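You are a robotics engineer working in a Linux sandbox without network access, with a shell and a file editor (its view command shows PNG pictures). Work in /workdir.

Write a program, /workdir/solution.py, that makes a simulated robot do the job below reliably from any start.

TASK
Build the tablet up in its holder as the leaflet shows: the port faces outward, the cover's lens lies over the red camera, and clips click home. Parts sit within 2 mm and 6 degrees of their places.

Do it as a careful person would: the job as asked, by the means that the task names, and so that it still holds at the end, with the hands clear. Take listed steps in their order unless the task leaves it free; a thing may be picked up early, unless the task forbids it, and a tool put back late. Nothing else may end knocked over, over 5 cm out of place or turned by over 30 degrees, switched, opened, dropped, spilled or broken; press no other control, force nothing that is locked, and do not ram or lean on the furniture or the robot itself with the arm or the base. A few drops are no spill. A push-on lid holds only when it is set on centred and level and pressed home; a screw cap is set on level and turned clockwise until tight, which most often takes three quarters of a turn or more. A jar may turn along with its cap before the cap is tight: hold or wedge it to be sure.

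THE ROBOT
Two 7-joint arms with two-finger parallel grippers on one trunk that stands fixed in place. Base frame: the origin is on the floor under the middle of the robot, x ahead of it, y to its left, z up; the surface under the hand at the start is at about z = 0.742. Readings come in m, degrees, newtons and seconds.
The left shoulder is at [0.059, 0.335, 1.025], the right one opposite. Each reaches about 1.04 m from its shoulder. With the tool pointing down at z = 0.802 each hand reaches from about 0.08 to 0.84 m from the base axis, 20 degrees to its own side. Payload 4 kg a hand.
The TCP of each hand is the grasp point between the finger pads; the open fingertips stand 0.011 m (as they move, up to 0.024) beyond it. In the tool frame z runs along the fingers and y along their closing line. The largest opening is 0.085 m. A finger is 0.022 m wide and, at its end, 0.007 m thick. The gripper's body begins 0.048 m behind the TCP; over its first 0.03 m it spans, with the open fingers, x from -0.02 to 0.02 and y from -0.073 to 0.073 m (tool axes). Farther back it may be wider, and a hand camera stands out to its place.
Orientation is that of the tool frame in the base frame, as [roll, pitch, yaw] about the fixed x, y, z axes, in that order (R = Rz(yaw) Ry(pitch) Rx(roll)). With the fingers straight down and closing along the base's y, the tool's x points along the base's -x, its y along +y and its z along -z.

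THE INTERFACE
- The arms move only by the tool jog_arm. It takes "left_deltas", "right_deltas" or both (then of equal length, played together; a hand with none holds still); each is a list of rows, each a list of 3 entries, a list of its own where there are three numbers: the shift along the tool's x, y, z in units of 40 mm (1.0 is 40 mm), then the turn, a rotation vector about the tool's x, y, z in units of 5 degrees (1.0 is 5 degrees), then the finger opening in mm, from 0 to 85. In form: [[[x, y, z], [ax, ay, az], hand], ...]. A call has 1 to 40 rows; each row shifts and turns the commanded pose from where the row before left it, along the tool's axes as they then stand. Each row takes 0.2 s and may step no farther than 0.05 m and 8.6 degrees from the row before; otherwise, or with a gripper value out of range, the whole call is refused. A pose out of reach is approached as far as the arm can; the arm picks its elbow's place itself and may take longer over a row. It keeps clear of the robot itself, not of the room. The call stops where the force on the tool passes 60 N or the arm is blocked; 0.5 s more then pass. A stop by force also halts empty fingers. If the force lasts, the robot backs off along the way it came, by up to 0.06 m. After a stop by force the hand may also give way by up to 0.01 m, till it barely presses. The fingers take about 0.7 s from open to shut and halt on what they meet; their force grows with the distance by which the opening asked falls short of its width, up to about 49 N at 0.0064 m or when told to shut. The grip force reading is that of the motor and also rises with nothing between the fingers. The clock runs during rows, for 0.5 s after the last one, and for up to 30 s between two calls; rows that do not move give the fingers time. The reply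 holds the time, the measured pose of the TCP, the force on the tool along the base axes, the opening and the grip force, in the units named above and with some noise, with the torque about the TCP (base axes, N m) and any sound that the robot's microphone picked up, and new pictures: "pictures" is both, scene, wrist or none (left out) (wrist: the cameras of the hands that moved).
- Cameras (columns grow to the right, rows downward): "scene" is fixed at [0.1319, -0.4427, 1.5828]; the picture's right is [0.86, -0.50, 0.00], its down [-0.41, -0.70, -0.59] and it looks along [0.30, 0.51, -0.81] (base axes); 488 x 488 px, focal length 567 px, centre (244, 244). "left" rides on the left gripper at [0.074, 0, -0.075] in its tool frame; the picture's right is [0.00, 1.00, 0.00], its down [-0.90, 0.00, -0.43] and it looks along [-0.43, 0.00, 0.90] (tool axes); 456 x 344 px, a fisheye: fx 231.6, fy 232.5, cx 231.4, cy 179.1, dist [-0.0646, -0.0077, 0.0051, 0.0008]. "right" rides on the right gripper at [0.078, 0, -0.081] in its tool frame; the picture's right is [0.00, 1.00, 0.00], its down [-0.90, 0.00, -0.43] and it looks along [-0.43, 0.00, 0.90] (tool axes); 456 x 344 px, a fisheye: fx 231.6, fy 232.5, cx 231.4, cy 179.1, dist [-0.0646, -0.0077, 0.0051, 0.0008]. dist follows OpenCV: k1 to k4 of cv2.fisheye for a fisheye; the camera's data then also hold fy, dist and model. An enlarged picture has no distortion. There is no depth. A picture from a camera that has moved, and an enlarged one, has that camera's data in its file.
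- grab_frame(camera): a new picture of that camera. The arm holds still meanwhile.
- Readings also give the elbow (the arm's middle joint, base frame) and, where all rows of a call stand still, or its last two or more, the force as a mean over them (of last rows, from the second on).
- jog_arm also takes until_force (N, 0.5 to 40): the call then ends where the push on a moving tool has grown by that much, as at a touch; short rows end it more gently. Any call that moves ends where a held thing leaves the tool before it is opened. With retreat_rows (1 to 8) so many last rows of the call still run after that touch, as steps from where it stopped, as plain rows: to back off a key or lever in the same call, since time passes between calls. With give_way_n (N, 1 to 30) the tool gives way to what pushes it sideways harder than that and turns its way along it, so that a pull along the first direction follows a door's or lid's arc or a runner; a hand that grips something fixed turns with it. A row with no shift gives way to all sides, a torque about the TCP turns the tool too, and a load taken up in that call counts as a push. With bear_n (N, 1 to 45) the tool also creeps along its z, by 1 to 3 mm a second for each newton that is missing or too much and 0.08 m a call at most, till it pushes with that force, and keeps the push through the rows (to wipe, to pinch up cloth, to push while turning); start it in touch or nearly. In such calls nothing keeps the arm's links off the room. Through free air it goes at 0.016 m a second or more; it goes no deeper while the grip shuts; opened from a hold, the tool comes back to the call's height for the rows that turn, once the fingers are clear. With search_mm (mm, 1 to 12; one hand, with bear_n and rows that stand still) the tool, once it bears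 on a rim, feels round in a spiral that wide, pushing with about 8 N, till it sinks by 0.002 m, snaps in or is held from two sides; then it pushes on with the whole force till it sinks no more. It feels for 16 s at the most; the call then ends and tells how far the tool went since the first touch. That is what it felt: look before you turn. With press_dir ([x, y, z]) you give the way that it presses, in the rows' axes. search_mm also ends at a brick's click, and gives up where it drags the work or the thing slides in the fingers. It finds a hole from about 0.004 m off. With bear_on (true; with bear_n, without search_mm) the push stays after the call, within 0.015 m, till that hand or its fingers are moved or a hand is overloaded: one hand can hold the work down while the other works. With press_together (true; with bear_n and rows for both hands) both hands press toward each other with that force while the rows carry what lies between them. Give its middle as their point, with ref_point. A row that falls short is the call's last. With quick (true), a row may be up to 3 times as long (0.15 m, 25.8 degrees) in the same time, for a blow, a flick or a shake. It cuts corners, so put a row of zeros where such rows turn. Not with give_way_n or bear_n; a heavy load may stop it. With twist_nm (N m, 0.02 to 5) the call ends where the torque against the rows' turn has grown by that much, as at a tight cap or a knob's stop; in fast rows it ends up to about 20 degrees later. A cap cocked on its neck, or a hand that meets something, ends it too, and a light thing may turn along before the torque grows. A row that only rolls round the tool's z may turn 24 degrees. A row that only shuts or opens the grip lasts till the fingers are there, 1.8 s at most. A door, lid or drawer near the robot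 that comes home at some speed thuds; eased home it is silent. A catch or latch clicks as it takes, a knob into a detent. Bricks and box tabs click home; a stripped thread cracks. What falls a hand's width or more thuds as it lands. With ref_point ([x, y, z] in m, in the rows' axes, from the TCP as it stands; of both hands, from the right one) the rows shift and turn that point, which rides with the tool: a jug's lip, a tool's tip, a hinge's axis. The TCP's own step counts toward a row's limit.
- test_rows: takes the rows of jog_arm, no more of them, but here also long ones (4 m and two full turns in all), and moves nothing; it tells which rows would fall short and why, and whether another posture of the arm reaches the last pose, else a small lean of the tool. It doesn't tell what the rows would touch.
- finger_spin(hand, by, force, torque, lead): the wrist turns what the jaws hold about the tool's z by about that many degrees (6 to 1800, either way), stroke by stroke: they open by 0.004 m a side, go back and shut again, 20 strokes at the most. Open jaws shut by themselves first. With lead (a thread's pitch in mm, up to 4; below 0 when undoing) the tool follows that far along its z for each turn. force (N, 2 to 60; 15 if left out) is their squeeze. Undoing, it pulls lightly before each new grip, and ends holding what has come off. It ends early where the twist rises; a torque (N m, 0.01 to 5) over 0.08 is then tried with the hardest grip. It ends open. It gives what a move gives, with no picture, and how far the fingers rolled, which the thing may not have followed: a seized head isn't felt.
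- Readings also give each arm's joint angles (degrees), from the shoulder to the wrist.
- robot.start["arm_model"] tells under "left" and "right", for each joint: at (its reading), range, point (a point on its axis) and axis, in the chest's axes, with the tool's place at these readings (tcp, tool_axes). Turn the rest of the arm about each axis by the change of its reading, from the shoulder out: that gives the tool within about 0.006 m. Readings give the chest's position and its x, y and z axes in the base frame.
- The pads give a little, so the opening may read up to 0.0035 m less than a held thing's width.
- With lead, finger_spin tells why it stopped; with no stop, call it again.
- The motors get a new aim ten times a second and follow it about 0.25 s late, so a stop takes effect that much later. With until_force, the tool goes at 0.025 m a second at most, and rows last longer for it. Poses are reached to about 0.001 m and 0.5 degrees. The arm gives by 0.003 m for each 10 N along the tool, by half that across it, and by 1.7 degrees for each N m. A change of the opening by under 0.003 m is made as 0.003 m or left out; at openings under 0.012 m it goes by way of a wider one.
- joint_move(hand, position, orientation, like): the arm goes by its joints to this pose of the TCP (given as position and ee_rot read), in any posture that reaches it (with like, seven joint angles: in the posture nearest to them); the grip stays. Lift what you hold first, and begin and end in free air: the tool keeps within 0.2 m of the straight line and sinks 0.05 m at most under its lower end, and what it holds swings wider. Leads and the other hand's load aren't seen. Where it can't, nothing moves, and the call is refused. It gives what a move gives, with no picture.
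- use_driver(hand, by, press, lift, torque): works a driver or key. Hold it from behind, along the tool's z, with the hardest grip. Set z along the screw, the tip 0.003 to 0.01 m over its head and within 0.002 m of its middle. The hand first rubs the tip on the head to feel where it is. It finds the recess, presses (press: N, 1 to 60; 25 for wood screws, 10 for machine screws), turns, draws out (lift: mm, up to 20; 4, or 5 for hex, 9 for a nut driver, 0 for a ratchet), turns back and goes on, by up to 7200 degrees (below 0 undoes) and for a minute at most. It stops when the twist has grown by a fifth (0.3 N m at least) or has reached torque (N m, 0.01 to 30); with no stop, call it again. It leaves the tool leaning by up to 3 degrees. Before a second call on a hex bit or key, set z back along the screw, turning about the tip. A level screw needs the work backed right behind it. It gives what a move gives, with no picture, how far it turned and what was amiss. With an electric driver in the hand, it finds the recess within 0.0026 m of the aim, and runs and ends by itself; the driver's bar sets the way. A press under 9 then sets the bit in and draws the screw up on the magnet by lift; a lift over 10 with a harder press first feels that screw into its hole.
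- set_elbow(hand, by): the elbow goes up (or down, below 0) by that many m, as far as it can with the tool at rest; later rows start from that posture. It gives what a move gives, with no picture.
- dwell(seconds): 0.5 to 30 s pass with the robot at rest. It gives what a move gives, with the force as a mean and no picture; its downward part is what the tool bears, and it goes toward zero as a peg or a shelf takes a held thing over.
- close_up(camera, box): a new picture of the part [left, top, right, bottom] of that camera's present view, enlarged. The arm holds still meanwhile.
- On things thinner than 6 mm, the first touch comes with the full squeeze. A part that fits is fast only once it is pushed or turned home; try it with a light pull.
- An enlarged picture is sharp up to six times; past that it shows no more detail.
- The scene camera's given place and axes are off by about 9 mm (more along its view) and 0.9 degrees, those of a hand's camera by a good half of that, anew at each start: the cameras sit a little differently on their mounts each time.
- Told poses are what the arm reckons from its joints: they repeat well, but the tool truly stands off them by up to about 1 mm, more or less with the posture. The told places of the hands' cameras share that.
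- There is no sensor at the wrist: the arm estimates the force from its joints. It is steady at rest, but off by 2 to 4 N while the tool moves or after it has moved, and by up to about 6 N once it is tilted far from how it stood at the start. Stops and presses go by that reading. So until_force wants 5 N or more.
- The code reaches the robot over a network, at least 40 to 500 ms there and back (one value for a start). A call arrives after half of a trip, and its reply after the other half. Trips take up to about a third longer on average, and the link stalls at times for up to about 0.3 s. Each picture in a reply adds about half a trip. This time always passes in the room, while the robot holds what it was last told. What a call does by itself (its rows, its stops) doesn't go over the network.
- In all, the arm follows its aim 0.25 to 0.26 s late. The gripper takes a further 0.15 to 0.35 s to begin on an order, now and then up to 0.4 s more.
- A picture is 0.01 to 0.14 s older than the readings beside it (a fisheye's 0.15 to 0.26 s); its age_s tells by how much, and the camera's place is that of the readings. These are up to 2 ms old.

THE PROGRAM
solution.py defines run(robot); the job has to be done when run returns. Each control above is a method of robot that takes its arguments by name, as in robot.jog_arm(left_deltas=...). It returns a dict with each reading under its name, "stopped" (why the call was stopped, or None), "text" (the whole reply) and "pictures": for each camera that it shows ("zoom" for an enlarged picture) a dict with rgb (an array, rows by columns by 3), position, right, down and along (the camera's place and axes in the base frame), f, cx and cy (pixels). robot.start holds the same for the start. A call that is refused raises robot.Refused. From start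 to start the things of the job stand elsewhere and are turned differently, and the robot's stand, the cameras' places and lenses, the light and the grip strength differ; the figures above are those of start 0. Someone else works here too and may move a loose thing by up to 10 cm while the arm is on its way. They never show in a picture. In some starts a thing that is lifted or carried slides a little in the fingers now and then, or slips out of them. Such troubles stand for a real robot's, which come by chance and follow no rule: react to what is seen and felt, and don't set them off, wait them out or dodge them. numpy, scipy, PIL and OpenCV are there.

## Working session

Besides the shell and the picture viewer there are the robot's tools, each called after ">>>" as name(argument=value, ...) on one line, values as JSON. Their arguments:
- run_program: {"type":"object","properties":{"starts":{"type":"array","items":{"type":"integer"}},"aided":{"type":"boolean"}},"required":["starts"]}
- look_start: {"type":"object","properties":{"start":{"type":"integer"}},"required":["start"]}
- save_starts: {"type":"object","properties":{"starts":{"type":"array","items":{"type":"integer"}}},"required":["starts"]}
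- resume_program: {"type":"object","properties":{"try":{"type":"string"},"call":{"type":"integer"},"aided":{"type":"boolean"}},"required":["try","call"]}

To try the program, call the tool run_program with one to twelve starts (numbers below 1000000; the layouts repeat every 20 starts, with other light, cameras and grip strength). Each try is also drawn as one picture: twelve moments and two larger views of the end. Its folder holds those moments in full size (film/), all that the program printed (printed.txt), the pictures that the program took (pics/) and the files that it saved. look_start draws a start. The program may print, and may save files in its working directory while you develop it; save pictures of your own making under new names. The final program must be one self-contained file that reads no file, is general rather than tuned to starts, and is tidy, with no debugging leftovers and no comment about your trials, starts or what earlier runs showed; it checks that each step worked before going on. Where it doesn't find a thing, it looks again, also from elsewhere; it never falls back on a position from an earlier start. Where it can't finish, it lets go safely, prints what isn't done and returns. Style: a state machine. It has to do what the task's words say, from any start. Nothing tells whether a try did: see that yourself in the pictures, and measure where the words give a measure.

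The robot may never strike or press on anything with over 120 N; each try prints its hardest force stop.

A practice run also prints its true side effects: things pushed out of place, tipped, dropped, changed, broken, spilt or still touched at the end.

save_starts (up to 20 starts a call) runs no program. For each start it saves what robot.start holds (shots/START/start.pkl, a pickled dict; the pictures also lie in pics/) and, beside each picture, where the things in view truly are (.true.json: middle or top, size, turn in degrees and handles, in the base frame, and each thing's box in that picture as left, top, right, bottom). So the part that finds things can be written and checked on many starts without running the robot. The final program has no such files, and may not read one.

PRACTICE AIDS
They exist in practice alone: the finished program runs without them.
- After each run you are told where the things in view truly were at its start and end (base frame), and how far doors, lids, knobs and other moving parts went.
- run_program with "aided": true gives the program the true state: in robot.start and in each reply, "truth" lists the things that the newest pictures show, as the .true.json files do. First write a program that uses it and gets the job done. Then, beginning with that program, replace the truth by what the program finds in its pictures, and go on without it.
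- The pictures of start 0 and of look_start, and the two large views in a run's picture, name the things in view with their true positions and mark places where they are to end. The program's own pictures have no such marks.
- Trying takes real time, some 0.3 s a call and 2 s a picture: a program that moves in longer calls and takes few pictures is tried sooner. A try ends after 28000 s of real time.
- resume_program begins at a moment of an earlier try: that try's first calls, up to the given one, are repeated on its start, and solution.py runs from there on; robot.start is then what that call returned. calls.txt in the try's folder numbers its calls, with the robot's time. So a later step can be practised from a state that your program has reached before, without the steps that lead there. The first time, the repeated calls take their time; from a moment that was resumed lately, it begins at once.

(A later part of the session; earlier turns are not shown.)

```bash
cd /workdir; cat src/c_vision.py src/e_setup.py
```

```text
# -------------------------------------------------------------------- vision

WIDE, NARROW = (2.4, 1.6, 1.0, 0.6, 0.5), (0.8, 0.6, 0.5)      # how far edges are sought, round by round


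class Picture:
    """A picture with its camera's frame (x right, y down, z along), colours evened out by `gain`."""

    def __init__(self, data, mount=np.eye(4), gain=1.0):
        self.data, self.gain = data, gain
        axes = Rotation.from_matrix(np.c_[data['right'], data['down'], data['along']]).as_matrix()
        self.told = frame(axes, 1000 * np.asarray(data['position']))
        self.camera = self.told @ mount
        self.image = cv2.GaussianBlur(np.float32(data['rgb'] * gain), (0, 0), 0.8)
        self.blockers = []

    @property
    def eye(self):
        return self.camera[:3, 3]

    def project(self, points, camera=None):
        camera, d = self.camera if camera is None else camera, self.data
        q = (points - camera[:3, 3]) @ camera[:3, :3]
        if d.get('model') == 'fisheye':
            r = np.hypot(q[..., 0], q[..., 1])
            angle = np.arctan2(r, q[..., 2])
            scale = angle * np.polyval([*d['dist'][::-1], 1], angle ** 2) / np.maximum(r, 1e-9)
        else:
            scale = 1 / np.maximum(q[..., 2], 1e-3)
        focal = np.array([d['f'], d.get('fy', d['f'])])
        return q[..., :2] * scale[..., None] * focal + (d['cx'], d['cy'])

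    def scale(self, point):
        """Pixels for each millimetre at that point."""
        return self.data['f'] / max((point - self.eye) @ self.camera[:3, 2], 1.0)

    def inside(self, pixels, margin=2):
        rows, columns = self.image.shape[:2]
        return ((pixels > margin) & (pixels < (columns - margin, rows - margin))).all(-1)

    def sample(self, pixels):
        at = np.float32(pixels - 0.5)
        return cv2.remap(self.image, at[..., 0], at[..., 1], cv2.INTER_LINEAR,
                         borderMode=cv2.BORDER_REPLICATE)


def likeness(image, colour, shade=0.55):
    """From 0 to 1, how well each pixel fits a colour whose brightness varies by `shade`."""
    colour = np.float32(colour)
    total, wanted = image.sum(-1, keepdims=True) + 45, colour.sum() + 45
    hue = (((image + 15) / total - (colour + 15) / wanted) ** 2).sum(-1) / 0.085 ** 2
    light = (np.log(total[..., 0] / wanted) / shade) ** 2
    return np.float32(1 / (1 + (hue + light) ** 2))


def edge_field(image, floor):
    """The edges' direction as a doubled-angle vector whose length saturates at 1."""
    root = np.sqrt(image + 4)
    gx, gy = (cv2.Sobel(root, cv2.CV_32F, *axis, scale=0.125) for axis in ((1, 0), (0, 1)))
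    xx, yy, xy = (cv2.GaussianBlur(p.sum(-1), (0, 0), 0.6) for p in (gx * gx, gy * gy, gx * gy))
    return np.dstack([xx - yy, 2 * xy]) / (xx + yy + floor ** 2)[..., None]


class Plan:
    """Part of a picture, redrawn as the plane z = 0 of `base` looks from above."""

    def __init__(self, picture, base, half, density):
        self.picture, self.base, self.density = picture, base, density
        self.counts = np.ceil(np.broadcast_to(half, 2) * density).astype(int)
        grid = lattice(*(np.arange(-n, n + 1) / density for n in self.counts))
        pixels = picture.project(apply(base, grid))
        self.seen = picture.inside(pixels)
        shrink = picture.scale(base[:3, 3]) / density
        source = picture.image
        if shrink > 1.5:
            source = cv2.GaussianBlur(source, (0, 0), 0.45 * shrink)
        at = np.float32(pixels - 0.5)
        self.image = cv2.remap(source, at[..., 0], at[..., 1], cv2.INTER_LINEAR,
                               borderMode=cv2.BORDER_REPLICATE)
        self.edges = np.float32(edge_field(self.image, 0.3) * self.seen[..., None])
        self.colours = {}

    def colour(self, name):
        if name not in self.colours:
            self.colours[name] = likeness(self.image, COLOURS[name], METALS.get(name, 0.55)) * self.seen
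        return self.colours[name]

    def match(self, model, yaw, ray):
        """How well the model, turned by yaw and seen along the ray, fits at each pixel."""
        turn = pose(z=-model.face, yaw=yaw)
        counts = np.ceil((abs(turn[:2, :2]) @ model.size / 2 + 2) * self.density + 2).astype(int)
        grid = lattice(*(np.arange(-n, n + 1) / self.density for n in counts))
        rays = np.tile(ray, (grid.size // 3, 1))
        index, _, on_top = cast([(model, turn)], grid.reshape(-1, 3) - 100 * rays, rays)
        index, on_top = index.reshape(grid.shape[:2]), on_top.reshape(grid.shape[:2])
        names = np.array([s.colour for s in model.solids] + [''])[index]
        shades = np.float32([COLOURS[s.colour] for s in model.solids] + [(0, 255, 255)])[index]
        edges = np.float32(edge_field(cv2.GaussianBlur(shades, (0, 0), 0.6), 1.0))
        crosswise = edges @ (np.cos(np.radians(2 * yaw)), np.sin(np.radians(2 * yaw))) > 0
        sides = [edges * mask[..., None] / np.linalg.norm(edges[mask], axis=1).sum()
                 for mask in (crosswise, ~crosswise)]

        def spread(image, kernel):
            border = counts[1], counts[1], counts[0], counts[0]
            return cv2.matchTemplate(cv2.copyMakeBorder(image, *border, cv2.BORDER_CONSTANT),
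                                     kernel, cv2.TM_CCORR)

        colours, weights = 0.0, 0.0
        for name in sorted(set(names[on_top]) - {'', 'glass'}):
            patch = np.float32((names == name) & on_top)
            weight = np.sqrt(patch.sum())
            colours = colours + weight * np.log(spread(self.colour(name), patch / patch.sum()).clip(0) + 0.03)
            weights += weight
        return np.sqrt(np.prod([spread(self.edges, side).clip(0) for side in sides], 0)) * np.exp(colours / weights)

    def search(self, model, yaws, count=1):
        """The best places of the model in this plane, as (score, frame), the best first."""
        ray = (self.base[:3, 3] - self.picture.eye) @ self.base[:3, :3]
        best, best_yaw = np.zeros(self.seen.shape, np.float32), np.zeros(self.seen.shape)
        for yaw in yaws:
            score = self.match(model, yaw, unit(ray))
            best_yaw[score > best] = yaw
            best = np.maximum(best, score)
        found = []
        for _ in range(count):
            row, column = np.unravel_index(best.argmax(), best.shape)
            x, y = (np.array([column, row]) - self.counts) / self.density
            found.append((float(best[row, column]), self.base @ pose(x, y, -model.face, best_yaw[row, column])))
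            cv2.circle(best, (int(column), int(row)), int(0.6 * model.size.min() * self.density), 0, -1)
        return found


class Edges:
    """Those edges of a model that a picture should show, and where they are found in it."""

    def __init__(self, picture, model, at, others=()):
        self.picture = picture
        scene = [(model, at), *others, *picture.blockers]
        names = np.array([s.colour for m, _ in scene for s in m.solids] + [''])
        shades = np.float32([COLOURS.get(name, (0, 0, 0)) for name in names])
        shown = np.flatnonzero(picture.inside(picture.project(apply(at, model.points)), 6))
        points, normals = model.points[shown], model.normals[shown]
        inner, _, inner_top = cast(scene, picture.eye, apply(at, points - 0.3 * normals) - picture.eye)
        outer, _, outer_top = cast(scene, picture.eye, apply(at, points + 0.7 * normals) - picture.eye)
        keep = (inner == model.owners[shown]) & (names[inner] != names[outer]) & (names[outer] != 'finger')
        self.points, self.normals, self.trust = points[keep], normals[keep], model.trust[shown][keep]
        self.within = (shades[inner] * np.where(inner_top, 1, 0.6)[:, None])[keep]
        self.beyond = (shades[outer] * np.where(outer_top, 1, 0.6)[:, None])[keep]
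        self.open = (outer < 0)[keep]
        self.signed = (~np.isin(names[inner], list(METALS)) & (inner_top | (names[inner] == 'black')))[keep]
        self.scale = picture.scale(at[:3, 3])

    def find(self, at, reach):
        """Looks for each edge across its line, up to `reach` mm from where `at` puts it."""
        if not len(self.points):
            self.pixels, self.across, self.weight = np.zeros((0, 2)), np.zeros((0, 2)), np.zeros(0)
            return
        project = self.picture.project
        pixels = project(apply(at, self.points))
        along = project(apply(at, self.points + 0.1 * np.cross((0, 0, 1), self.normals))) - pixels
        outward = project(apply(at, self.points + 0.1 * self.normals)) - pixels
        across = along[:, ::-1] * (1, -1) / np.linalg.norm(along, axis=1, keepdims=True)
        across *= np.sign((across * outward).sum(1, keepdims=True))
        span = max(1.5, reach * self.scale)
        steps = np.arange(-np.ceil(2 * span) - 3, np.ceil(2 * span) + 4) / 2
        profile = self.picture.sample(pixels[:, None] + across[:, None] * steps[:, None])
        change, steps = profile[:, :-4] - profile[:, 4:], steps[2:-2]
        wanted = self.within - np.where(self.open[:, None], profile[:, -1], self.beyond)
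        wanted /= np.linalg.norm(wanted, axis=1, keepdims=True) + 1e-6
        strength = np.where(self.signed[:, None], (change * wanted[:, None]).sum(2),
                            np.linalg.norm(change, axis=2))
        peak = (strength[:, 1:-1] >= strength[:, :-2]) & (strength[:, 1:-1] > strength[:, 2:])
        merit = np.where(peak, strength[:, 1:-1] * (1 - 0.4 * (steps[1:-1] / span) ** 2), 0)
        k, rows = merit.argmax(1) + 1, np.arange(len(pixels))
        before, top, after = (strength[rows, k + shift] for shift in (-1, 0, 1))
        offset = steps[k] + np.clip(0.25 * (before - after) / np.minimum(before - 2 * top + after, -1e-6), -0.3, 0.3)
        self.pixels, self.across = pixels + across * offset[:, None], across
        self.weight = self.trust * np.clip((merit.max(1) - 3) / 8, 0, 1)

    def errors(self, at, camera=None):
        """How far the found edges lie from the model's, in mm."""
        pixels = self.picture.project(apply(at, self.points), camera)
        return ((pixels - self.pixels) * self.across).sum(1) / self.scale

    def residuals(self, at, reach, camera=None):
        """The errors, robustly squashed and so weighed that a picture counts as a few readings."""
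        errors, knee = self.errors(at, camera), max(0.3 * reach, 0.35 / self.scale)
        squashed = np.sign(errors) * knee * np.sqrt(np.log1p((errors / knee) ** 2))
        return squashed * np.sqrt(self.weight * 16 / max(self.trust.sum(), 30)) / 0.08

    def support(self, at, among=True):
        """The share of the edges that are found where the model has them."""
        found = (abs(self.errors(at)) < max(0.3, 0.7 / self.scale)) & (self.weight > 0.2 * self.trust)
        return float((self.trust * found * among).sum() / max(self.trust.sum(), 1e-6))


def unexplained(picture, edges, at, others):
    """Which edge points of a model are seen where the rest of the scene has no edge of its own."""
    inner, middle, outer = (cast(others, picture.eye, apply(at, edges.points + k * edges.normals) - picture.eye)[0]
                            for k in (-1.5, 0, 1.5))
    return (inner == middle) & (middle == outer)


def novelty(picture, model, at, others):
    """The share of the model's edges that the picture shows and that the rest of the scene does not account for."""
    edges = Edges(picture, model, at, others)
    edges.find(at, 0.5)
    return edges.support(at, among=unexplained(picture, edges, at, others))


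def is_hollow(picture, model, at):
    """Whether a dark groove runs round just inside the outline, as in a can that lies with its open side up."""
    top = model.points[:, 2] > 0
    insets = model.normals[top, None] * np.arange(0.2, 3.7, 0.2)[:, None]
    light = picture.sample(picture.project(apply(at, model.points[top, None] - insets))).sum(-1)
    banks = np.minimum(np.maximum.accumulate(light, 1), np.maximum.accumulate(light[:, ::-1], 1)[:, ::-1])
    return np.mean((light / banks)[:, 4:].min(1) < 0.85) > 0.5


def fit(pictures, model, start, sigma, others=(), reaches=WIDE[1:]):
    """Moves a model till its edges lie on those in the pictures.

    `sigma` tells how far it may lie from `start` along and about its own axes.
    Gives the frame and the share of its edges that are confirmed.
    """
    at = start
    for number, reach in enumerate(reaches):
        if number in (0, len(reaches) - 2):
            views = [Edges(p, model, at, others) for p in pictures]
        for view in views:
            view.find(at, reach)

        def residuals(six):
            trial = start @ twist(six)
            return np.concatenate([v.residuals(trial, reach) for v in views] + [six / np.asarray(sigma)])

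        at = start @ twist(least_squares(residuals, untwist(inverse(start) @ at), max_nfev=12).x)
    return at, min(view.support(at) for view in views)


def along_ray(picture, at, rise):
    """The frame that looks the same in the picture but lies higher by `rise`."""
    ray = at[:3, 3] - picture.eye
    return pose(*(ray * rise / ray[2])) @ at


def scan(picture, model, middle, half, count=1, finer=1.0):
    """The likeliest places of a model that lies, turned any way, on the level of `middle`."""
    length = model.size.max()
    density = finer * (1.4 if length < 40 else 0.8 if length < 150 else 0.5)
    yaws = np.arange(0, model.period, min(15, np.degrees(6 / density / length)))
    return Plan(picture, pose(*middle[:2], middle[2] + model.face), half, density).search(model, yaws, count)


def pinpoint(picture, model, guess, rises=(0,)):
    """The best match of a model close to a guess, as (score, frame)."""
    density = min(4, 160 / model.size.max())
    found = [Plan(picture, lifted(along_ray(picture, guess, rise), model.face), model.size / 2 + 8, density)
             .search(model, np.arange(-4, 5) * min(2.5, 80 / model.size.max()))[0] for rise in rises]
    return max(found, key=lambda f: f[0])


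def fit_freely(pictures, model, guess, others):
    """Like `fit`, for a thing that may be propped up.

    A small thing is taken as level unless it fits clearly better otherwise; one picture tells little of its height.
    """
    large = model.radius > 30
    deep, leans = large or len(pictures) > 1, np.where(model.size[::-1] > 10, 3, 0.1)
    sigma = (3, 3, 3 if deep else 0.1, *(leans if large else (0.4, 0.4)), 5)
    at, support = fit(pictures, model, guess, sigma, others, reaches=NARROW)
    if support < 0.85:
        at, support = max((at, support), fit(pictures, model, guess, sigma, others), key=lambda f: f[1])
    best = support + (0.08 if large else 0.15)
    for drop, axis in itertools.product((2, -2, 6, -6), (0, 1)):
        angle = np.degrees(2 * drop / model.size[1 - axis])
        if deep and best < 0.85 and abs(angle) < 25:
            start = guess @ twist(np.eye(6)[3 + axis] * angle)
            trial = fit(pictures, model, start, (3, 3, 3, *leans, 5), others, reaches=WIDE)
            if trial[1] > best:
                (at, support), best = trial, trial[1]
    return at, support


def fit_perched(picture, model, guess, others, ground):
    """Like `fit`, for a thing that lies on another or leans steeply on it."""
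    face, underside = pose(z=model.face), model.footprint(0, 2)
    starts = [along_ray(picture, guess, rise) for rise in (6, 10, 21)]
    for lean, way in itertools.product((22, 42), range(0, 360, 45)):
        start = guess @ face @ twist((0, 0, 0, *apply(pose(yaw=way), (lean, 0, 0)))) @ inverse(face)
        for _ in range(2):
            points = apply(start, underside)
            rise = (np.maximum(highest(others, points), ground) - points[:, 2]).max()
            start = along_ray(picture, start @ face, rise) @ inverse(face)
        if np.ptp(points[:, 2]) < 36:
            starts.append(start)
    return max((fit([picture], model, start, (3, 3, 2, 8, 8, 10), others, reaches=WIDE) for start in starts),
               key=lambda f: f[1])


# --------------------------------------------------------------- calibration

CALIBRATION_VIEWS = [(240, 0, 12, 0, 0), (200, 0, 10, 0, 60), (200, 0, 10, 0, -60), (240, 0, 32, -20, 0),
                     (210, 90, 8, 0, 0), (170, 180, 10, 0, 0), (300, 180, 8, 0, 0)]


def spot_tablet(arm):
    """The tablet's rough frame, from high views."""
    for x, y in ((540, 0), (540, 150), (540, -150), (380, 0)):
        middle = pose(x, y, TABLE_Z + FLOOR_RISE)
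        arm.travel(arm.nearest(arm.viewpoint(middle[:3, 3], 380, 0, 12)), CRUISE, opening=85)
        picture = arm.look(middle[:3, 3], 230)
        _, rough = Plan(picture, middle, 250, 0.35).search(TABLET, range(0, 360, 4))[0]
        at, support = settle_on_tablet(picture, rough, range(-30, 31, 6), (-3, -1.5, 0, 1.5, 3))
        if support > 0.45:
            return pose(*at[:2, 3], middle[2, 3], yaw_of(at))
    raise Setback('the tablet was not found')


def settle_on_tablet(picture, guess, depths, yaws):
    """Where the tablet seems to be in a picture whose camera is only roughly known."""
    found = [Plan(picture, along_ray(picture, guess, depth), (135, 95), 0.6).search(TABLET, yaws)[0]
             for depth in depths]
    return fit([picture], TABLET, max(found, key=lambda f: f[0])[1], (5, 5, 5, 1, 1, 2), reaches=WIDE)


def calibrate(arm, guess):
    """Finds how the camera sits on the hand, and where this arm reckons the tablet to be."""
    views, unknowns, arm.tablet = [], np.zeros(10), guess

    def solve(height, doubt):
        def residuals(x):
            tablet = guess @ pose(*x[6:])
            seen = [v.residuals(tablet, reach, v.picture.told @ twist(x[:6])) for v in views]
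            return np.concatenate([*seen, x[:6] / (8, 8, 15, 1, 1, 1), [(tablet[2, 3] - height) / doubt]])

        for reach in (30, 3, 0.6):
            unknowns[:] = least_squares(residuals, unknowns).x
        arm.mount, arm.tablet = twist(unknowns[:6]), guess @ pose(*unknowns[6:])

    for distance, yaw, slant, lean, aside in CALIBRATION_VIEWS:
        middle = arm.tablet[:3, 3]
        arm.travel(arm.nearest(arm.viewpoint(middle, distance, yaw * arm.sign, slant, lean, aside)), CRUISE, opening=85)
        picture = arm.look(middle, 120)
        depths = (-5, 0, 5) if views else range(-30, 31, 6)
        at, support = settle_on_tablet(picture, arm.tablet, depths, (-1.5, 0, 1.5))
        if support > 0.5:
            views.append(Edges(picture, TABLET, at))
            views[-1].find(at, 0.6)
            solve(guess[2, 3], 3)
            floor = picture.sample(picture.project(apply(at, lattice(np.arange(-50, 51, 5), np.arange(-45, 15, 5)))))
            arm.gain = arm.gain * (np.array(COLOURS['floor']) / np.median(floor, (0, 1))) ** (1 / len(views))
    if len(views) < 4:
        raise Setback(f'the {arm.side} camera could not be calibrated')
    bay = min((arm.tablet @ pose(x, -25) for x in (-33, 33)), key=lambda p: -arm.sign * p[1, 3])
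    above = pose(*bay[:2, 3], bay[2, 3] + tip_depth(0) + 10)
    arm.travel(above, CRUISE, opening=0)
    height = arm.feel(lifted(above, -25))
    arm.rise(CRUISE)
    if height is None:
        raise Setback('the floor of the frame was not felt')
    solve(height - tip_depth(0), 0.05)


def mat_colour(arm):
    """The colour of the mat, as it is seen round the holder."""
    middle = arm.tablet[:3, 3]
    arm.travel(arm.overlook(middle, 330, 45 * arm.sign), CRUISE, opening=85)
    picture = arm.look(middle, 180)
    points, normals = TABLET.box.outline(3)
    around = apply(arm.tablet, np.c_[points + 20 * normals, np.full(len(points), -FLOOR_RISE)])
    return np.median(picture.sample(picture.project(around[None])), (0, 1))


class Mat:
    """The outline of the work mat. It lies in a row with others; before and behind that row the table is bare."""

    def __init__(self, colour, pictures, tablet):
        plans = [Plan(picture, tablet @ pose(z=-FLOOR_RISE), (450, 350), 1.0) for picture in pictures]
        mask = np.uint8(np.max([likeness(plan.image, colour) * plan.seen for plan in plans], 0) > 0.5)
        for operation, size in ((cv2.MORPH_CLOSE, 5), (cv2.MORPH_OPEN, 25)):
            mask = cv2.morphologyEx(mask, operation, np.ones((size, size), np.uint8))
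        if not mask.any():
            raise Setback('the mat was not found')
        outline = max(cv2.findContours(mask, cv2.RETR_EXTERNAL, cv2.CHAIN_APPROX_SIMPLE)[0], key=cv2.contourArea)
        middle, size, angle = cv2.minAreaRect(outline)
        at = plans[0].base @ pose(*(middle - plans[0].counts), 0, angle + 90 * (size[0] < size[1]))
        self.at = at @ pose(yaw=180 * (at[0, 1] < 0))      # its y points away from the robot
        self.half = np.sort(size)[::-1] / 2 + 0.5

    def dip(self, points, margin=0.0):
        """How far the ground lies under the mat's level at each point."""
        return MAT_THICK * (abs(apply(inverse(self.at), points)[..., 1]) > self.half[1] + margin)

    def bears(self, at):
        return (abs(apply(inverse(self.at), at[:3, 3])[:2]) < self.half).all()

    def is_even(self, points):
        """Whether the points lie all on the mat or all on the bare table."""
        return (abs(apply(inverse(self.at), points)[:, :2]) < self.half - 1).all() or self.dip(points, 1).all()

    def overhang(self, points):
        """How far the points reach past the mat towards the table's front edge."""
        return max(0.0, -apply(inverse(self.at), points)[:, 1].min() - self.half[1])
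```

```bash
cd /workdir; cat src/a_geometry.py src/d_arm.py
```

```text
"""Builds the tablet up in its holder, part by part in the leaflet's order.

The hand cameras are first calibrated on the tablet's frame. Each part is then found by matching a model of it to the
pictures, picked up, measured in the fingers, set in, looked at from above and, where it has clips, pressed home.
`Job` is the state machine that does so. Lengths are in millimetres, angles in degrees, and frames are 4 x 4 matrices.
"""
import itertools
from dataclasses import dataclass, replace
from enum import Enum, auto

import cv2
import numpy as np
from scipy.optimize import least_squares
from scipy.spatial.transform import Rotation


# ----------------------------------------------------------------- geometry

def frame(rotation=np.eye(3), position=(0, 0, 0)):
    out = np.eye(4)
    out[:3, :3] = rotation
    out[:3, 3] = position
    return out


def pose(x=0.0, y=0.0, z=0.0, yaw=0.0):
    c, s = np.cos(np.radians(yaw)), np.sin(np.radians(yaw))
    return np.array([[c, -s, 0, x], [s, c, 0, y], [0, 0, 1, z], [0, 0, 0, 1.0]])


def twist(six):
    """The frame for a shift (mm) and a rotation vector (degrees)."""
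    return frame(cv2.Rodrigues(np.radians(np.asarray(six[3:], float)))[0], six[:3])


def untwist(t):
    return np.r_[t[:3, 3], Rotation.from_matrix(t[:3, :3]).as_rotvec(degrees=True)]


def inverse(t):
    return frame(t[:3, :3].T, -t[:3, :3].T @ t[:3, 3])


def apply(t, points):
    return np.asarray(points) @ t[:3, :3].T + t[:3, 3]


def lifted(t, by):
    return pose(z=by) @ t


def yaw_of(t):
    return np.degrees(np.arctan2(t[1, 0], t[0, 0]))


def tilt_of(t):
    return np.degrees(np.arccos(np.clip(t[2, 2], -1, 1)))


def levelled(t):
    return pose(*t[:3, 3], yaw_of(t))


def wrap(angle, period=360.0):
    return (angle + period / 2) % period - period / 2


def apart(a, b):
    """The level distance between two frames."""
    return float(np.linalg.norm(a[:2, 3] - b[:2, 3]))


def unit(vector):
    return vector / np.linalg.norm(vector)


def lattice(xs, ys, z=0.0):
    x, y = np.meshgrid(xs, ys)
    return np.stack([x, y, np.full_like(x, z, dtype=float)], -1)


class Solid:
    """An upright prism with rounded corners; with no height it is a print on what lies below.

    `trust` weighs its edges in a fit. A bevelled top rises by `ridge` over the edges that are seen.
    """

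    def __init__(self, colour, x, y, w, h, bottom, top=None, radius=0.0, trust=1.0, ridge=0.0):
        self.colour, self.trust, self.ridge = colour, trust, ridge
        self.bottom = bottom
        self.top = bottom + 0.02 if top is None else top
        self.middle, self.half = np.array([x, y], float), np.array([w, h]) / 2
        self.radius = radius
        angles = np.radians(np.arange(0, 360, 15 if radius else 90))
        self.normals = np.c_[np.cos(angles), np.sin(angles)]
        self.offsets = self.normals @ self.middle + abs(self.normals) @ (self.half - radius) + radius

    def moved(self, x, y, z):
        return Solid(self.colour, *(self.middle + (x, y)), *(2 * self.half), self.bottom + z, self.top + z,
                     self.radius, self.trust, self.ridge)

    def outline(self, step):
        """Points along the outline, sharp corners left out, and their outward normals."""
        core = self.half - self.radius
        points, normals = [], []
        for quarter in range(4):
            axis = quarter % 2
            out = np.eye(2)[axis] * (1 if quarter < 2 else -1)
            along = np.array([-out[1], out[0]])
            reach = core[1 - axis] - max(0.0, 0.7 - self.radius)
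            count = int(2 * reach / step + 0.5)
            for k in range(count):
                points.append(out * self.half[axis] + along * reach * ((2 * k + 1) / count - 1))
                normals.append(out)
            count = int(np.pi / 2 * self.radius / step + 0.5) if self.radius > 1.4 else 0
            for k in range(count):
                angle = np.pi / 2 * (k + 0.5) / count
                normals.append(out * np.cos(angle) + along * np.sin(angle))
                points.append(core * (out + along) + self.radius * normals[-1])
        return np.reshape(points, (-1, 2)) + self.middle, np.reshape(normals, (-1, 2))

    def entry(self, origins, rays):
        """How far each downward ray goes till it enters (inf if never), and if by the top."""
        upper = (self.top - origins[:, 2]) / rays[:, 2]
        lower = (self.bottom - origins[:, 2]) / rays[:, 2]
        a = origins[:, :2] + upper[:, None] * rays[:, :2]
        b = origins[:, :2] + lower[:, None] * rays[:, :2]
        near = np.flatnonzero(((np.minimum(a, b) <= self.middle + self.half)
                               & (np.maximum(a, b) >= self.middle - self.half)).all(1))
        distance, by_top = np.full(len(rays), np.inf), np.zeros(len(rays), bool)
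        if len(near):
            out_a = a[near] @ self.normals.T - self.offsets
            out_b = b[near] @ self.normals.T - self.offsets
            cut = out_a / np.where(out_a == out_b, 1e-9, out_a - out_b)
            enter = np.where(out_a > 0, np.where(out_b > 0, 2.0, cut), 0.0).max(1)
            leave = np.where((out_a <= 0) & (out_b > 0), cut, 1.0).min(1)
            depth = upper[near] + enter * (lower[near] - upper[near])
            distance[near] = np.where(enter <= leave, depth, np.inf)
            by_top[near] = enter == 0
        return distance, by_top


class Model:
    """A thing made of solids. Its origin lies under its middle; `period` is its symmetry."""

    def __init__(self, solids, period=360, face=None, step=0.8):
        self.solids, self.period = solids, period
        self.size = 2 * np.max([abs(s.middle) + s.half for s in solids], 0)
        self.height = max(s.top for s in solids)
        self.face = self.height if face is None else face
        self.radius = np.linalg.norm(self.size) / 2
        self.corners = lattice(*np.outer(self.size / 2, (-1, 1))).reshape(-1, 3)
        self.box = Solid('', 0, 0, *self.size, min(s.bottom for s in solids), self.height)
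        points, normals, owners, trust = [], [], [], []
        for k, s in enumerate(solids):
            if not s.trust:
                continue
            xy, out = s.outline(step)
            for z, weight in [(s.top, 1.0), (s.bottom, 0.5)][:2 if s.top - s.bottom > 0.3 else 1]:
                points += [(*p, z) for p in xy]
                normals += [(*n, 0.0) for n in out]
                owners += [k] * len(xy)
                trust += [weight * s.trust] * len(xy)
        self.points, self.normals = np.reshape(points, (-1, 3)), np.reshape(normals, (-1, 3))
        self.owners, self.trust = np.array(owners), np.array(trust)

    def footprint(self, margin, step):
        """Points that cover the model's underside and a margin round it."""
        reach = self.size / 2 + margin
        return lattice(*(np.linspace(-r, r, int(2 * r / step) + 2) for r in reach)).reshape(-1, 3)


def cast(scene, origins, rays):
    """Follows rays into a list of (model, frame).

    Gives the first solid on each ray, counted through the whole list (-1 for none),
    the distance to it, and whether it is met on its top.
    """
    origins = np.broadcast_to(origins, rays.shape)
    index, nearest = np.full(len(rays), -1), np.full(len(rays), np.inf)
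    on_top, count = np.zeros(len(rays), bool), 0
    for model, at in scene:
        local_origins, local_rays = apply(inverse(at), origins), rays @ at[:3, :3]
        local_rays[:, 2] = np.minimum(local_rays[:, 2], -1e-3)
        near = np.flatnonzero(model.box.entry(local_origins, local_rays)[0] < np.inf)
        local_origins, local_rays = local_origins[near], local_rays[near]
        for number, solid in enumerate(model.solids if len(near) else (), count):
            distance, by_top = solid.entry(local_origins, local_rays)
            closer = distance < nearest[near]
            hit = near[closer]
            index[hit], nearest[hit], on_top[hit] = number, distance[closer], by_top[closer]
        count += len(model.solids)
    return index, nearest, on_top


def highest(scene, points):
    """The height of the scene over each of the points (-inf where there is nothing)."""
    origins = np.c_[points[:, :2], np.full(len(points), 2000.0)]
    index, distance, _ = cast(scene, origins, np.tile([0.0, 0.0, -1.0], (len(points), 1)))
    return 2000.0 - distance + np.array([s.ridge for model, _ in scene for s in model.solids])[index]


# ---------------------------------------------------------------------- arms

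TABLE_Z = 742.0
MAT_THICK = 2.0
FLOOR_RISE = 11.8         # of the frame's floor over the mat
CRUISE = 850.0
LEAFLET_GAP, LEAFLET_LEAN = 150.0, 0.3
LEAFLET_FOOT = 200.0      # what seems to lie farther than this beyond the tablet is a picture on a leaflet
FOLDED, STRETCHED = 262.0, 724.0      # the wrist's least and greatest distance from the shoulder
FINGER_HALF, FINGER_THICK = 11.0, 7.5
HOME_JOINTS = [-35, 5, 0, 101, 0, 74, 160]
FLIP = np.diag([-1.0, 1.0, -1.0, 1.0])
HULL = np.array([(x, side * y, z) for side in (-1, 1) for x, y, z in
                 ((12, 35, -22), (-12, 35, -22), (22, 62, 48), (-22, 62, 48), (-105, 22, 70), (50, 30, 130))])


class Setback(Exception):
    """A step did not go as planned."""


class Shortfall(Setback):
    """An arm did not get where it was sent."""


def tip_depth(opening):
    """How far the fingertips stand below the TCP at this opening."""
    return np.sqrt(57.5 ** 2 - (opening / 2 - 5.6) ** 2) - 33.35


def fingers(opening):
    """What the gripper hides from its camera."""
    low = -tip_depth(opening)
    links = [(23, 7.9, low), (23, 16, low + 16), (26, 26, low + 34), (30, 40, low + 50)]
    return Model([Solid('finger', 0, side * (opening + thick - 0.4) / 2, width, thick, bottom, 70, trust=0)
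                  for side in (-1, 1) for width, thick, bottom in links]
                 + [Solid('finger', 0, 0, 42, 146, 54, 70, trust=0)])


def pads(narrow, wide, margin=0.3):
    """Points of the hand's frame that the undersides of the fingers sweep between two openings."""
    outside = wide / 2 + FINGER_THICK + margin
    across = np.r_[np.linspace(narrow / 2 + 0.3, outside, 11), outside + 4, outside + 8]
    rise = np.r_[np.zeros(11), 8, 14] - tip_depth(narrow)
    return np.array([(x, side * y, z) for x in np.linspace(-1, 1, 23) * (FINGER_HALF + margin)
                     for side in (-1, 1) for y, z in zip(across, rise)])


def headroom(scene, at, points):
    """How far the scene rises above these points of a frame, at the most."""
    points = apply(at, points)
    return (highest(scene, points) - points[:, 2]).max()


class Arm:
    """One arm. Its hand frame lies in the TCP with z up the wrist and the camera on the -x side."""

    def __init__(self, robot, side):
        self.robot, self.side = robot, side
        self.sign = 1 if side == 'left' else -1
        self.shoulder = np.array([59.0, 335.0 * self.sign, 1025.0])
        self.opening, self.clicked, self.missed = 85.0, False, []
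        self.read(robot.start)
        self.aim = self.at        # the commanded pose, which the rows step on from
        self.wide = Picture(robot.start['pictures'][side])
        self.camera = inverse(self.at) @ self.wide.told
        self.mount, self.gain, self.tablet = np.eye(4), 1.0, None

    def read(self, reply):
        turn = Rotation.from_euler('xyz', reply[self.side + '_ee_rot'], degrees=True).as_matrix()
        self.at = frame(turn, 1000 * np.asarray(reply[self.side + '_position'])) @ FLIP
        self.width = 1000 * reply[self.side + '_gripper_width']
        self.squeeze = reply[self.side + '_gripper_force']
        self.clicked |= any(sound in str(reply.get('heard')) for sound in ('snap', 'click'))
        self.reply = reply

    def holds(self, width):
        return self.squeeze > 6 and -3.5 < self.width - width < 2

    def wrist(self, at):
        """Where the wrist is from the shoulder with the hand there."""
        return apply(at, (0, 0, 310)) - self.shoulder

    def bearing(self, at):
        x, y, _ = self.wrist(at)
        return np.degrees(np.arctan2(y, x))

    def wind(self, at):
        """How far the wrist is wound from its stop, in degrees."""
        return (self.sign * (yaw_of(at) - self.bearing(at)) + 25) % 360 - 25

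    def reaches(self, at):
        across = self.sign * at[1, 3] + 0.9 * (at[0, 3] - 250) + 20
        return FOLDED < np.linalg.norm(self.wrist(at)) < STRETCHED and across > 0 and 3 < self.wind(at) < 325

    def doubt(self, at):
        """How often the arm has fallen short of poses like that one."""
        return sum(apart(at, goal) < 50 and np.linalg.norm(untwist(inverse(goal) @ at)[3:]) < 20
                   for goal in self.missed)

    def exposure(self, at):
        """How far the hand there reaches into the room where the leaflets may stand."""
        if self.tablet is None:
            return 0.0
        x, _, z = apply(at, HULL).T
        return max(0.0, (x - LEAFLET_LEAN * (z - TABLE_Z)).max() - self.tablet[0, 3] - LEAFLET_GAP)

    def nearest(self, at):
        """That pose, drawn towards the middle of the arm's range till it is reached."""
        way = np.array([420.0, 250.0 * self.sign]) - at[:2, 3]
        tries = (pose(*(way * share)) @ at for share in np.linspace(0, 1, 41))
        return next((p for p in tries if self.reaches(p)), None)

    def route(self, start, goal, step):
        """Poses from one to the other, turning the way round that the wrist allows."""
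        turn = self.sign * (self.wind(goal) - self.wind(start)) + wrap(self.bearing(goal) - self.bearing(start))
        leans = [untwist(inverse(levelled(p)) @ p) for p in (start, goal)]
        shift = goal[:3, 3] - start[:3, 3]
        angle = np.hypot(turn, np.linalg.norm(leans[1] - leans[0]))
        count = int(max(np.linalg.norm(shift) / step, angle / 8)) + 1
        return [pose(*(start[:3, 3] + k * shift), yaw_of(start) + k * turn) @ twist((1 - k) * leans[0] + k * leans[1])
                for k in np.arange(1, count + 1) / count]

    def move(self, *goals, opening=None, step=40.0, rest=0, **options):
        """Goes through the goals and rests for so many rows; gives the reason of a stop, or None."""
        self.opening = self.opening if opening is None else float(np.clip(opening, 0, 85))
        poses = [self.aim]
        for goal in goals:
            poses += self.route(poses[-1], goal, step)
        poses += poses[-1:] * rest
        steps = [untwist(FLIP @ inverse(a) @ b @ FLIP) for a, b in zip(poses, poses[1:])]
        rows = [[(s[:3] / 40).tolist(), (s[3:] / 5).tolist(), self.opening] for s in steps]
        for first in range(0, len(rows), 40):
            self.read(self.robot.jog_arm(**{self.side + '_deltas': rows[first:first + 40]}, **options))
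            if self.reply['stopped']:
                break
        stopped, self.aim = self.reply['stopped'], poses[-1]
        if stopped or 'bear_n' in options:
            self.aim = lifted(self.aim, self.at[2, 3] - self.aim[2, 3])
        if self.miss(self.aim) > (1.5 if stopped else 20):
            self.aim = self.at
        return stopped

    def rise(self, height, step=20.0):
        """Goes straight up till the TCP is at least that high."""
        for _ in range(2):
            if self.at[2, 3] < height - 2:
                self.move(lifted(self.aim, height - self.aim[2, 3]), step=step)

    def detour(self, start, goal):
        """Poses between two that keep the hand clear of the leaflets and the wrist clear of the shoulder."""
        route = self.route(start, goal, 40)
        if max(map(self.exposure, route)) > max(self.exposure(start), self.exposure(goal)) + 1:
            return [pose(min(0.0, self.tablet[0, 3] + 50 - at[0, 3])) @ at for at in (start, goal)]
        closest = min(route, key=lambda at: np.linalg.norm(self.wrist(at)))
        wrist = self.wrist(closest)
        lack = FOLDED - np.linalg.norm(wrist)
        return [pose(*(wrist[:2] * (1.3 * lack + 20) / np.linalg.norm(wrist[:2]))) @ closest] if lack > 0 else []

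    def travel(self, goal, height, opening=None):
        """Rises to that height, goes over the goal and down to it."""
        if goal is None:
            raise Setback(f'the {self.side} arm does not reach that far')
        legs = []
        if apart(self.aim, goal) > 25 or abs(self.wind(goal) - self.wind(self.aim)) > 20:
            legs = [lifted(at, max(0.0, height - at[2, 3])) for at in (self.aim, goal)]
            legs[1:1] = self.detour(*legs)
        stopped = self.move(*legs, goal, opening=opening, rest=3)
        if not stopped and self.miss(goal) > 2:
            self.aim = self.at
            stopped = self.move(*legs[-1:] * (apart(self.at, goal) > 25), goal, rest=3)
        if stopped and 'left the tool' in stopped:
            raise Setback('it slipped out of the fingers')
        if stopped or self.miss(goal) > 4:
            self.aim = self.at
            self.missed.append(goal)
            raise Shortfall(f'the {self.side} arm did not get there ({stopped or "out of reach"})')
        self.aim = goal @ twist(0.3 * untwist(inverse(goal) @ self.at))

    def miss(self, goal):
        error = untwist(inverse(goal) @ self.at)
        return np.linalg.norm(error * (1, 1, 1, 0.5, 0.5, 0.5))

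    def look(self, point, half):
        """An enlarged picture that shows `half` mm to each side of the point."""
        camera = self.at @ self.camera @ self.mount
        rows, columns = self.wide.image.shape[:2]
        reach = int(np.clip(half * self.wide.data['f'] / np.linalg.norm(point - camera[:3, 3]), 36, rows / 2))
        u, v = np.clip(self.wide.project(point, camera), reach, (columns - reach, rows - reach)).astype(int).tolist()
        reply = self.robot.close_up(camera=self.side, box=[u - reach, v - reach, u + reach, v + reach])
        picture = Picture(reply['pictures']['zoom'], self.mount, self.gain)
        picture.hand = picture.told @ inverse(self.camera)
        picture.blockers = [(fingers(self.width), picture.hand)]
        return picture

    def viewpoint(self, point, distance, yaw, slant=0.0, lean=0.0, aside=0.0):
        """The hand's pose from which its camera sees the point at a slant from the vertical."""
        hand = pose(yaw=yaw) @ twist((0, 0, 0, 0, lean, 0))
        eye = point + apply(pose(yaw=yaw), (-distance * np.sin(np.radians(slant)), aside,
                                            distance * np.cos(np.radians(slant))))
        return pose(*(eye - apply(hand, (self.camera @ self.mount)[:3, 3]))) @ hand

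    def overlook(self, point, distance, yaw):
        """A pose in reach for looking down on the point, turned near to yaw and clear of the leaflets."""
        views = [(0.004 * abs(turn) + 0.03 * slant + 5 * (farther - 1),
                  self.viewpoint(point, farther * distance, yaw + turn, slant))
                 for turn in range(-180, 180, 15) for slant in (4, 15, 27, 38) for farther in (1, 1.35)]
        views = [(cost + 0.1 * self.exposure(at) + self.doubt(at), at) for cost, at in views if self.reaches(at)]
        return min(views, key=lambda view: view[0])[1] if views else None

    def feel(self, goal):
        """Creeps down towards the goal; gives the height of the TCP where it rests on something, or None."""
        if not self.move(goal, step=1.0, until_force=6) and self.at[2, 3] < goal[2, 3] + 2.5:
            return None
        self.move(lifted(self.aim, self.at[2, 3] - self.aim[2, 3] - 1.5))
        return self.at[2, 3]

    def trim(self):
        """Makes up for most of the level distance by which the last move has missed."""
        goal = self.aim
        if apart(self.at, goal) > 0.6:
            self.aim = pose(*(0.7 * (self.at - goal)[:2, 3])) @ goal
            self.move(goal, rest=1)

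    def sink(self, goal):
        """Goes to a goal nearby, and sees to it that the hand does not end above it."""
        self.move(goal)
        for _ in range(2):
            if self.at[2, 3] > goal[2, 3] + 0.3:
                self.move(lifted(self.aim, goal[2, 3] - self.at[2, 3]))

    def park(self, unwind=False):
        """Goes up and to its own side, into the posture from which the whole table is reached."""
        home = pose(350, 500 * self.sign, 1050, 50 * self.sign)
        if self.miss(home) > 10:
            self.rise(900, 40)
            self.move(home)
        if unwind or self.miss(home) > 10 or abs(self.reply[self.side + '_joint angles'][-1] - HOME_JOINTS[-1]) > 60:
            angles = Rotation.from_matrix((home @ FLIP)[:3, :3]).as_euler('xyz', degrees=True)
            self.read(self.robot.joint_move(hand=self.side, position=(home[:3, 3] / 1000).tolist(),
                                            orientation=angles.tolist(), like=HOME_JOINTS))
            self.aim = self.at
```

```bash
cd /workdir; tail -80 runs/063_start519/dev.txt | cut -c1-220; cat runs/063_start519/printed.txt | tail -30; cat w/conf.py; cat w/faults2.py
```

```text
     ghost 0.19
     pinpoint 0.15
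     #336 fit PEN q=0.27 [ 675.98 -319.41  742.56] yaw 97.7 tilt 0.0 d [-0.39  1.61 -0.    0.    0.01 -2.35]
     ghost 0.26
     pinpoint 0.19
     #337 fit PEN q=0.29 [ 601.57 -277.81  742.57] yaw 157.6 tilt 0.2 d [-0.43 -0.07  0.   -0.01  0.16  1.63]
     ghost 0.29
     pinpoint 0.24
     #338 fit PEN q=0.14 [ 348.79 -250.4   742.56] yaw -0.5 tilt 0.1 d [-0.13  0.84 -0.   -0.01 -0.13  0.21]
     ghost 0.14
     pinpoint 0.19
     #339 fit PEN q=0.12 [ 570.6  -266.27  742.56] yaw 172.1 tilt 0.0 d [ 0.69 -0.21 -0.    0.   -0.01  1.64]
     ghost 0.11
     pinpoint 0.21
     #340 fit PEN q=0.26 [ 327.58 -356.57  742.56] yaw 97.8 tilt 0.1 d [-0.   -0.79 -0.   -0.03 -0.06 -1.47]
     ghost 0.26
     pinpoint 0.20
     #341 fit PEN q=0.23 [ 327.65 -437.13  742.56] yaw 82.4 tilt 0.1 d [ 0.21 -0.9  -0.   -0.05  0.01  1.09]
     ghost 0.24
     pinpoint 0.19
     #342 fit PEN q=0.27 [ 327.63 -346.69  742.56] yaw 97.7 tilt 0.0 d [-0.41 -0.58 -0.   -0.03 -0.02 -0.87]
     ghost 0.27
     pinpoint 0.19
     #343 fit PEN q=0.14 [583.85 450.56 741.86] yaw 179.8 tilt 0.0 d [ 0.58  1.92 -0.    0.02 -0.02  0.11]
     ghost 0.09
     pinpoint 0.23
     #344 fit PEN q=0.15 [ 565.19 -250.37  742.56] yaw -180.0 tilt 0.1 d [-0.62 -1.14 -0.    0.02  0.11  0.38]
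     ghost 0.15
     pinpoint 0.19
     #345 fit PEN q=0.28 [ 327.8  -405.46  742.56] yaw 97.6 tilt 0.3 d [-0.35 -0.53  0.   -0.07  0.29 -1.01]
     ghost 0.28
     pinpoint 0.19
     #346 fit PEN q=0.25 [ 327.42 -385.91  742.56] yaw 98.0 tilt 0.3 d [-0.02 -0.75  0.   -0.06  0.26 -1.31]
     ghost 0.25
     pinpoint 0.24
     #347 fit PEN q=0.21 [ 388.73 -250.92  742.55] yaw -1.1 tilt 0.2 d [-0.31  0.2  -0.01 -0.02  0.23 -1.06]
     ghost 0.22
     pinpoint 0.19
     #348 fit PEN q=0.17 [ 385.49 -266.8   742.56] yaw 13.1 tilt 0.0 d [-1.47 -0.03 -0.   -0.01 -0.01 -0.2 ]
     ghost 0.17
     pinpoint 0.20
     #349 fit PEN q=0.25 [ 327.13 -356.62  742.56] yaw 98.3 tilt 0.1 d [-0.26 -0.79 -0.   -0.03 -0.05 -1.69]
     ghost 0.25
     pinpoint 0.16
     #350 fit PEN q=0.27 [ 493.89 -339.34  742.56] yaw 103.0 tilt 0.2 d [-0.72  0.03 -0.   -0.05  0.2  -0.12]
     ghost 0.27
     pinpoint 0.19
     #351 fit PEN q=0.26 [ 326.91 -405.58  742.56] yaw 98.6 tilt 0.3 d [-0.43 -0.54  0.   -0.07  0.33 -1.45]
     ghost 0.26
     pinpoint 0.17
     #352 fit PEN q=0.15 [ 565.18 -250.37  742.56] yaw 0.0 tilt 0.1 d [ 0.03  1.44 -0.   -0.01 -0.11  0.03]
     ghost 0.15
     pinpoint 0.20
     #353 fit PEN q=0.23 [ 326.55 -330.41  742.56] yaw 81.7 tilt 0.3 d [-1.38 -0.3  -0.01 -0.    0.28  1.03]
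     ghost 0.22
     leads [(421.0, 45.0, 742.0, 167), (198.0, 145.0, 740.0, 89), (615.0, -395.0, 742.0, 0), (742.0, -112.0, 740.0, 93), (752.0, -8.0, 740.0, 81)]
FIND pen [call 745, 1795 s, cpu 485]
     pinpoint 0.37
     #354 fit_freely PEN q=0.89 [425.51  75.46 741.66] yaw 171.7 tilt 0.2 d [-0.04  0.23 -0.2  -0.    0.16  0.12]
APPROACH pen [call 748, 1823 s, cpu 488]
     #355 fit_freely PEN q=0.74 [425.57  75.32 742.12] yaw 171.8 tilt 0.1 d [-0.08  0.13  0.46  0.   -0.09  0.06]
PICK pen [call 750, 1830 s, cpu 490]
     grip left hand [425.57  75.32 766.65] yaw -8 rel [  0.     0.    24.52   0.     0.   180.  ] w 7.6 room 0.4 bite 2.7 True cost -1.20 expo 0
     feel 766.0 tips 741.9 rel [ 0.13 -0.42  5.73] [2.2, -0.8, 1.2]
     fingers 2.6 -> 8.1, 42 N [2.0, 0.6, -0.6]
CARRY pen [call 756, 1842 s, cpu 490]
SEAT pen [call 757, 1846 s, cpu 490]
     #356 fit PEN q=0.80 [529.    40.99 777.38] yaw -89.9 tilt 0.9 d [-0.47  0.23 -0.28 -0.16  0.8   0.04]
     #357 fit built q=0.73 [570.46  40.32 753.46] yaw -89.9 tilt 0.0 d [ 0.38 -0.05 -0.19 -0.02  0.04  0.01]
   [760] heard: snap snap
     feel 790.1 tips 766.0 rel [0.31 0.37 6.  ] [1.2, 0.7, 1.1]
     fingers 13.0 -> 13.7, 0 N [1.1, 0.1, -1.2]
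CHECK pen [call 763, 1856 s, cpu 491]
     pinpoint 0.46
     #358 fit_freely PEN q=0.84 [529.06  39.99 765.83] yaw 90.1 tilt 0.5 d [ 0.41  0.27 -3.03 -0.01  0.5   0.43]
     #359 fit built q=0.56 [570.92  40.32 753.47] yaw -89.8 tilt 0.0 d [ 0.38  0.42 -0.19 -0.03 -0.02  0.04]
     offset pen [  0.21   0.13   0.13  -0.76  -0.06 179.94]
CHOOSE pen [call 765, 1858 s, cpu 495]
FINISH pen [call 765, 1858 s, cpu 495]
The tablet is built.
The tablet is built.
SEED=0; DROPS={'*':0}; NEAR=(-45,25)
_su=Job.set_up
def set_up(self):
    r=_su(self); RNG.seed(int(self.arm.tablet[0,3]*1000))
    DROPS.update({p.name:1 for p in RNG.sample(PARTS[:-1],11)}); return r
Job.set_up=set_up


# dev only: the harness opens the fingers in mid-carry at a random place, again and again
import random
RNG=random.Random(SEED); NF={}
_carry=Job.carry
def carry(self):
    arm=self.arm; n=NF.get(self.part.name,0)
    if n>=DROPS.get(self.part.name,DROPS['*']): return _carry(self)
    NF[self.part.name]=n+1; h=self.carry_height(); slot=arm.tablet@self.part.slot
    for _ in range(500):
        l=np.array([RNG.uniform(-150,150),RNG.uniform(-110,60),0]); e=max(abs(l[0])-112,abs(l[1])-72)
        p=apply(arm.tablet,l); way=slot[:3,3]-p; way[2]=0
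        if not NEAR[0]<e<NEAR[1] or np.linalg.norm(way)<20: continue
        way=unit(way); turn=RNG.uniform(-1,1)*min(60,np.linalg.norm(slot[:2,3]-p[:2])*0.5)
        hand=pose(*p[:2],slot[2,3],yaw_of(slot)+turn)@inverse(self.held); hand=lifted(hand,h-hand[2,3])
        a,b=pose(*(-60*way))@hand,pose(*(15*way))@hand
        if arm.reaches(a) and arm.reaches(b) and arm.exposure(a)<5 and arm.exposure(b)<5: break
    else: return _carry(self)
    arm.travel(a,h); self.still_held()
    arm.move(b,opening=min(85,self.grip.width+6),step=26,rest=2)
    at=arm.at@self.held; self.at,self.lost_at,self.held=at,at,None
    print('FAULT %d part in tablet'%(n+1),apply(inverse(arm.tablet),at[:3,3]),'after',self.setbacks,self.detours,self.surveys)
    self.setbacks=self.surveys=self.detours=self.freeings=0; self.slides=[]
    raise Setback('let fall by the harness')
Job.carry=carry
```

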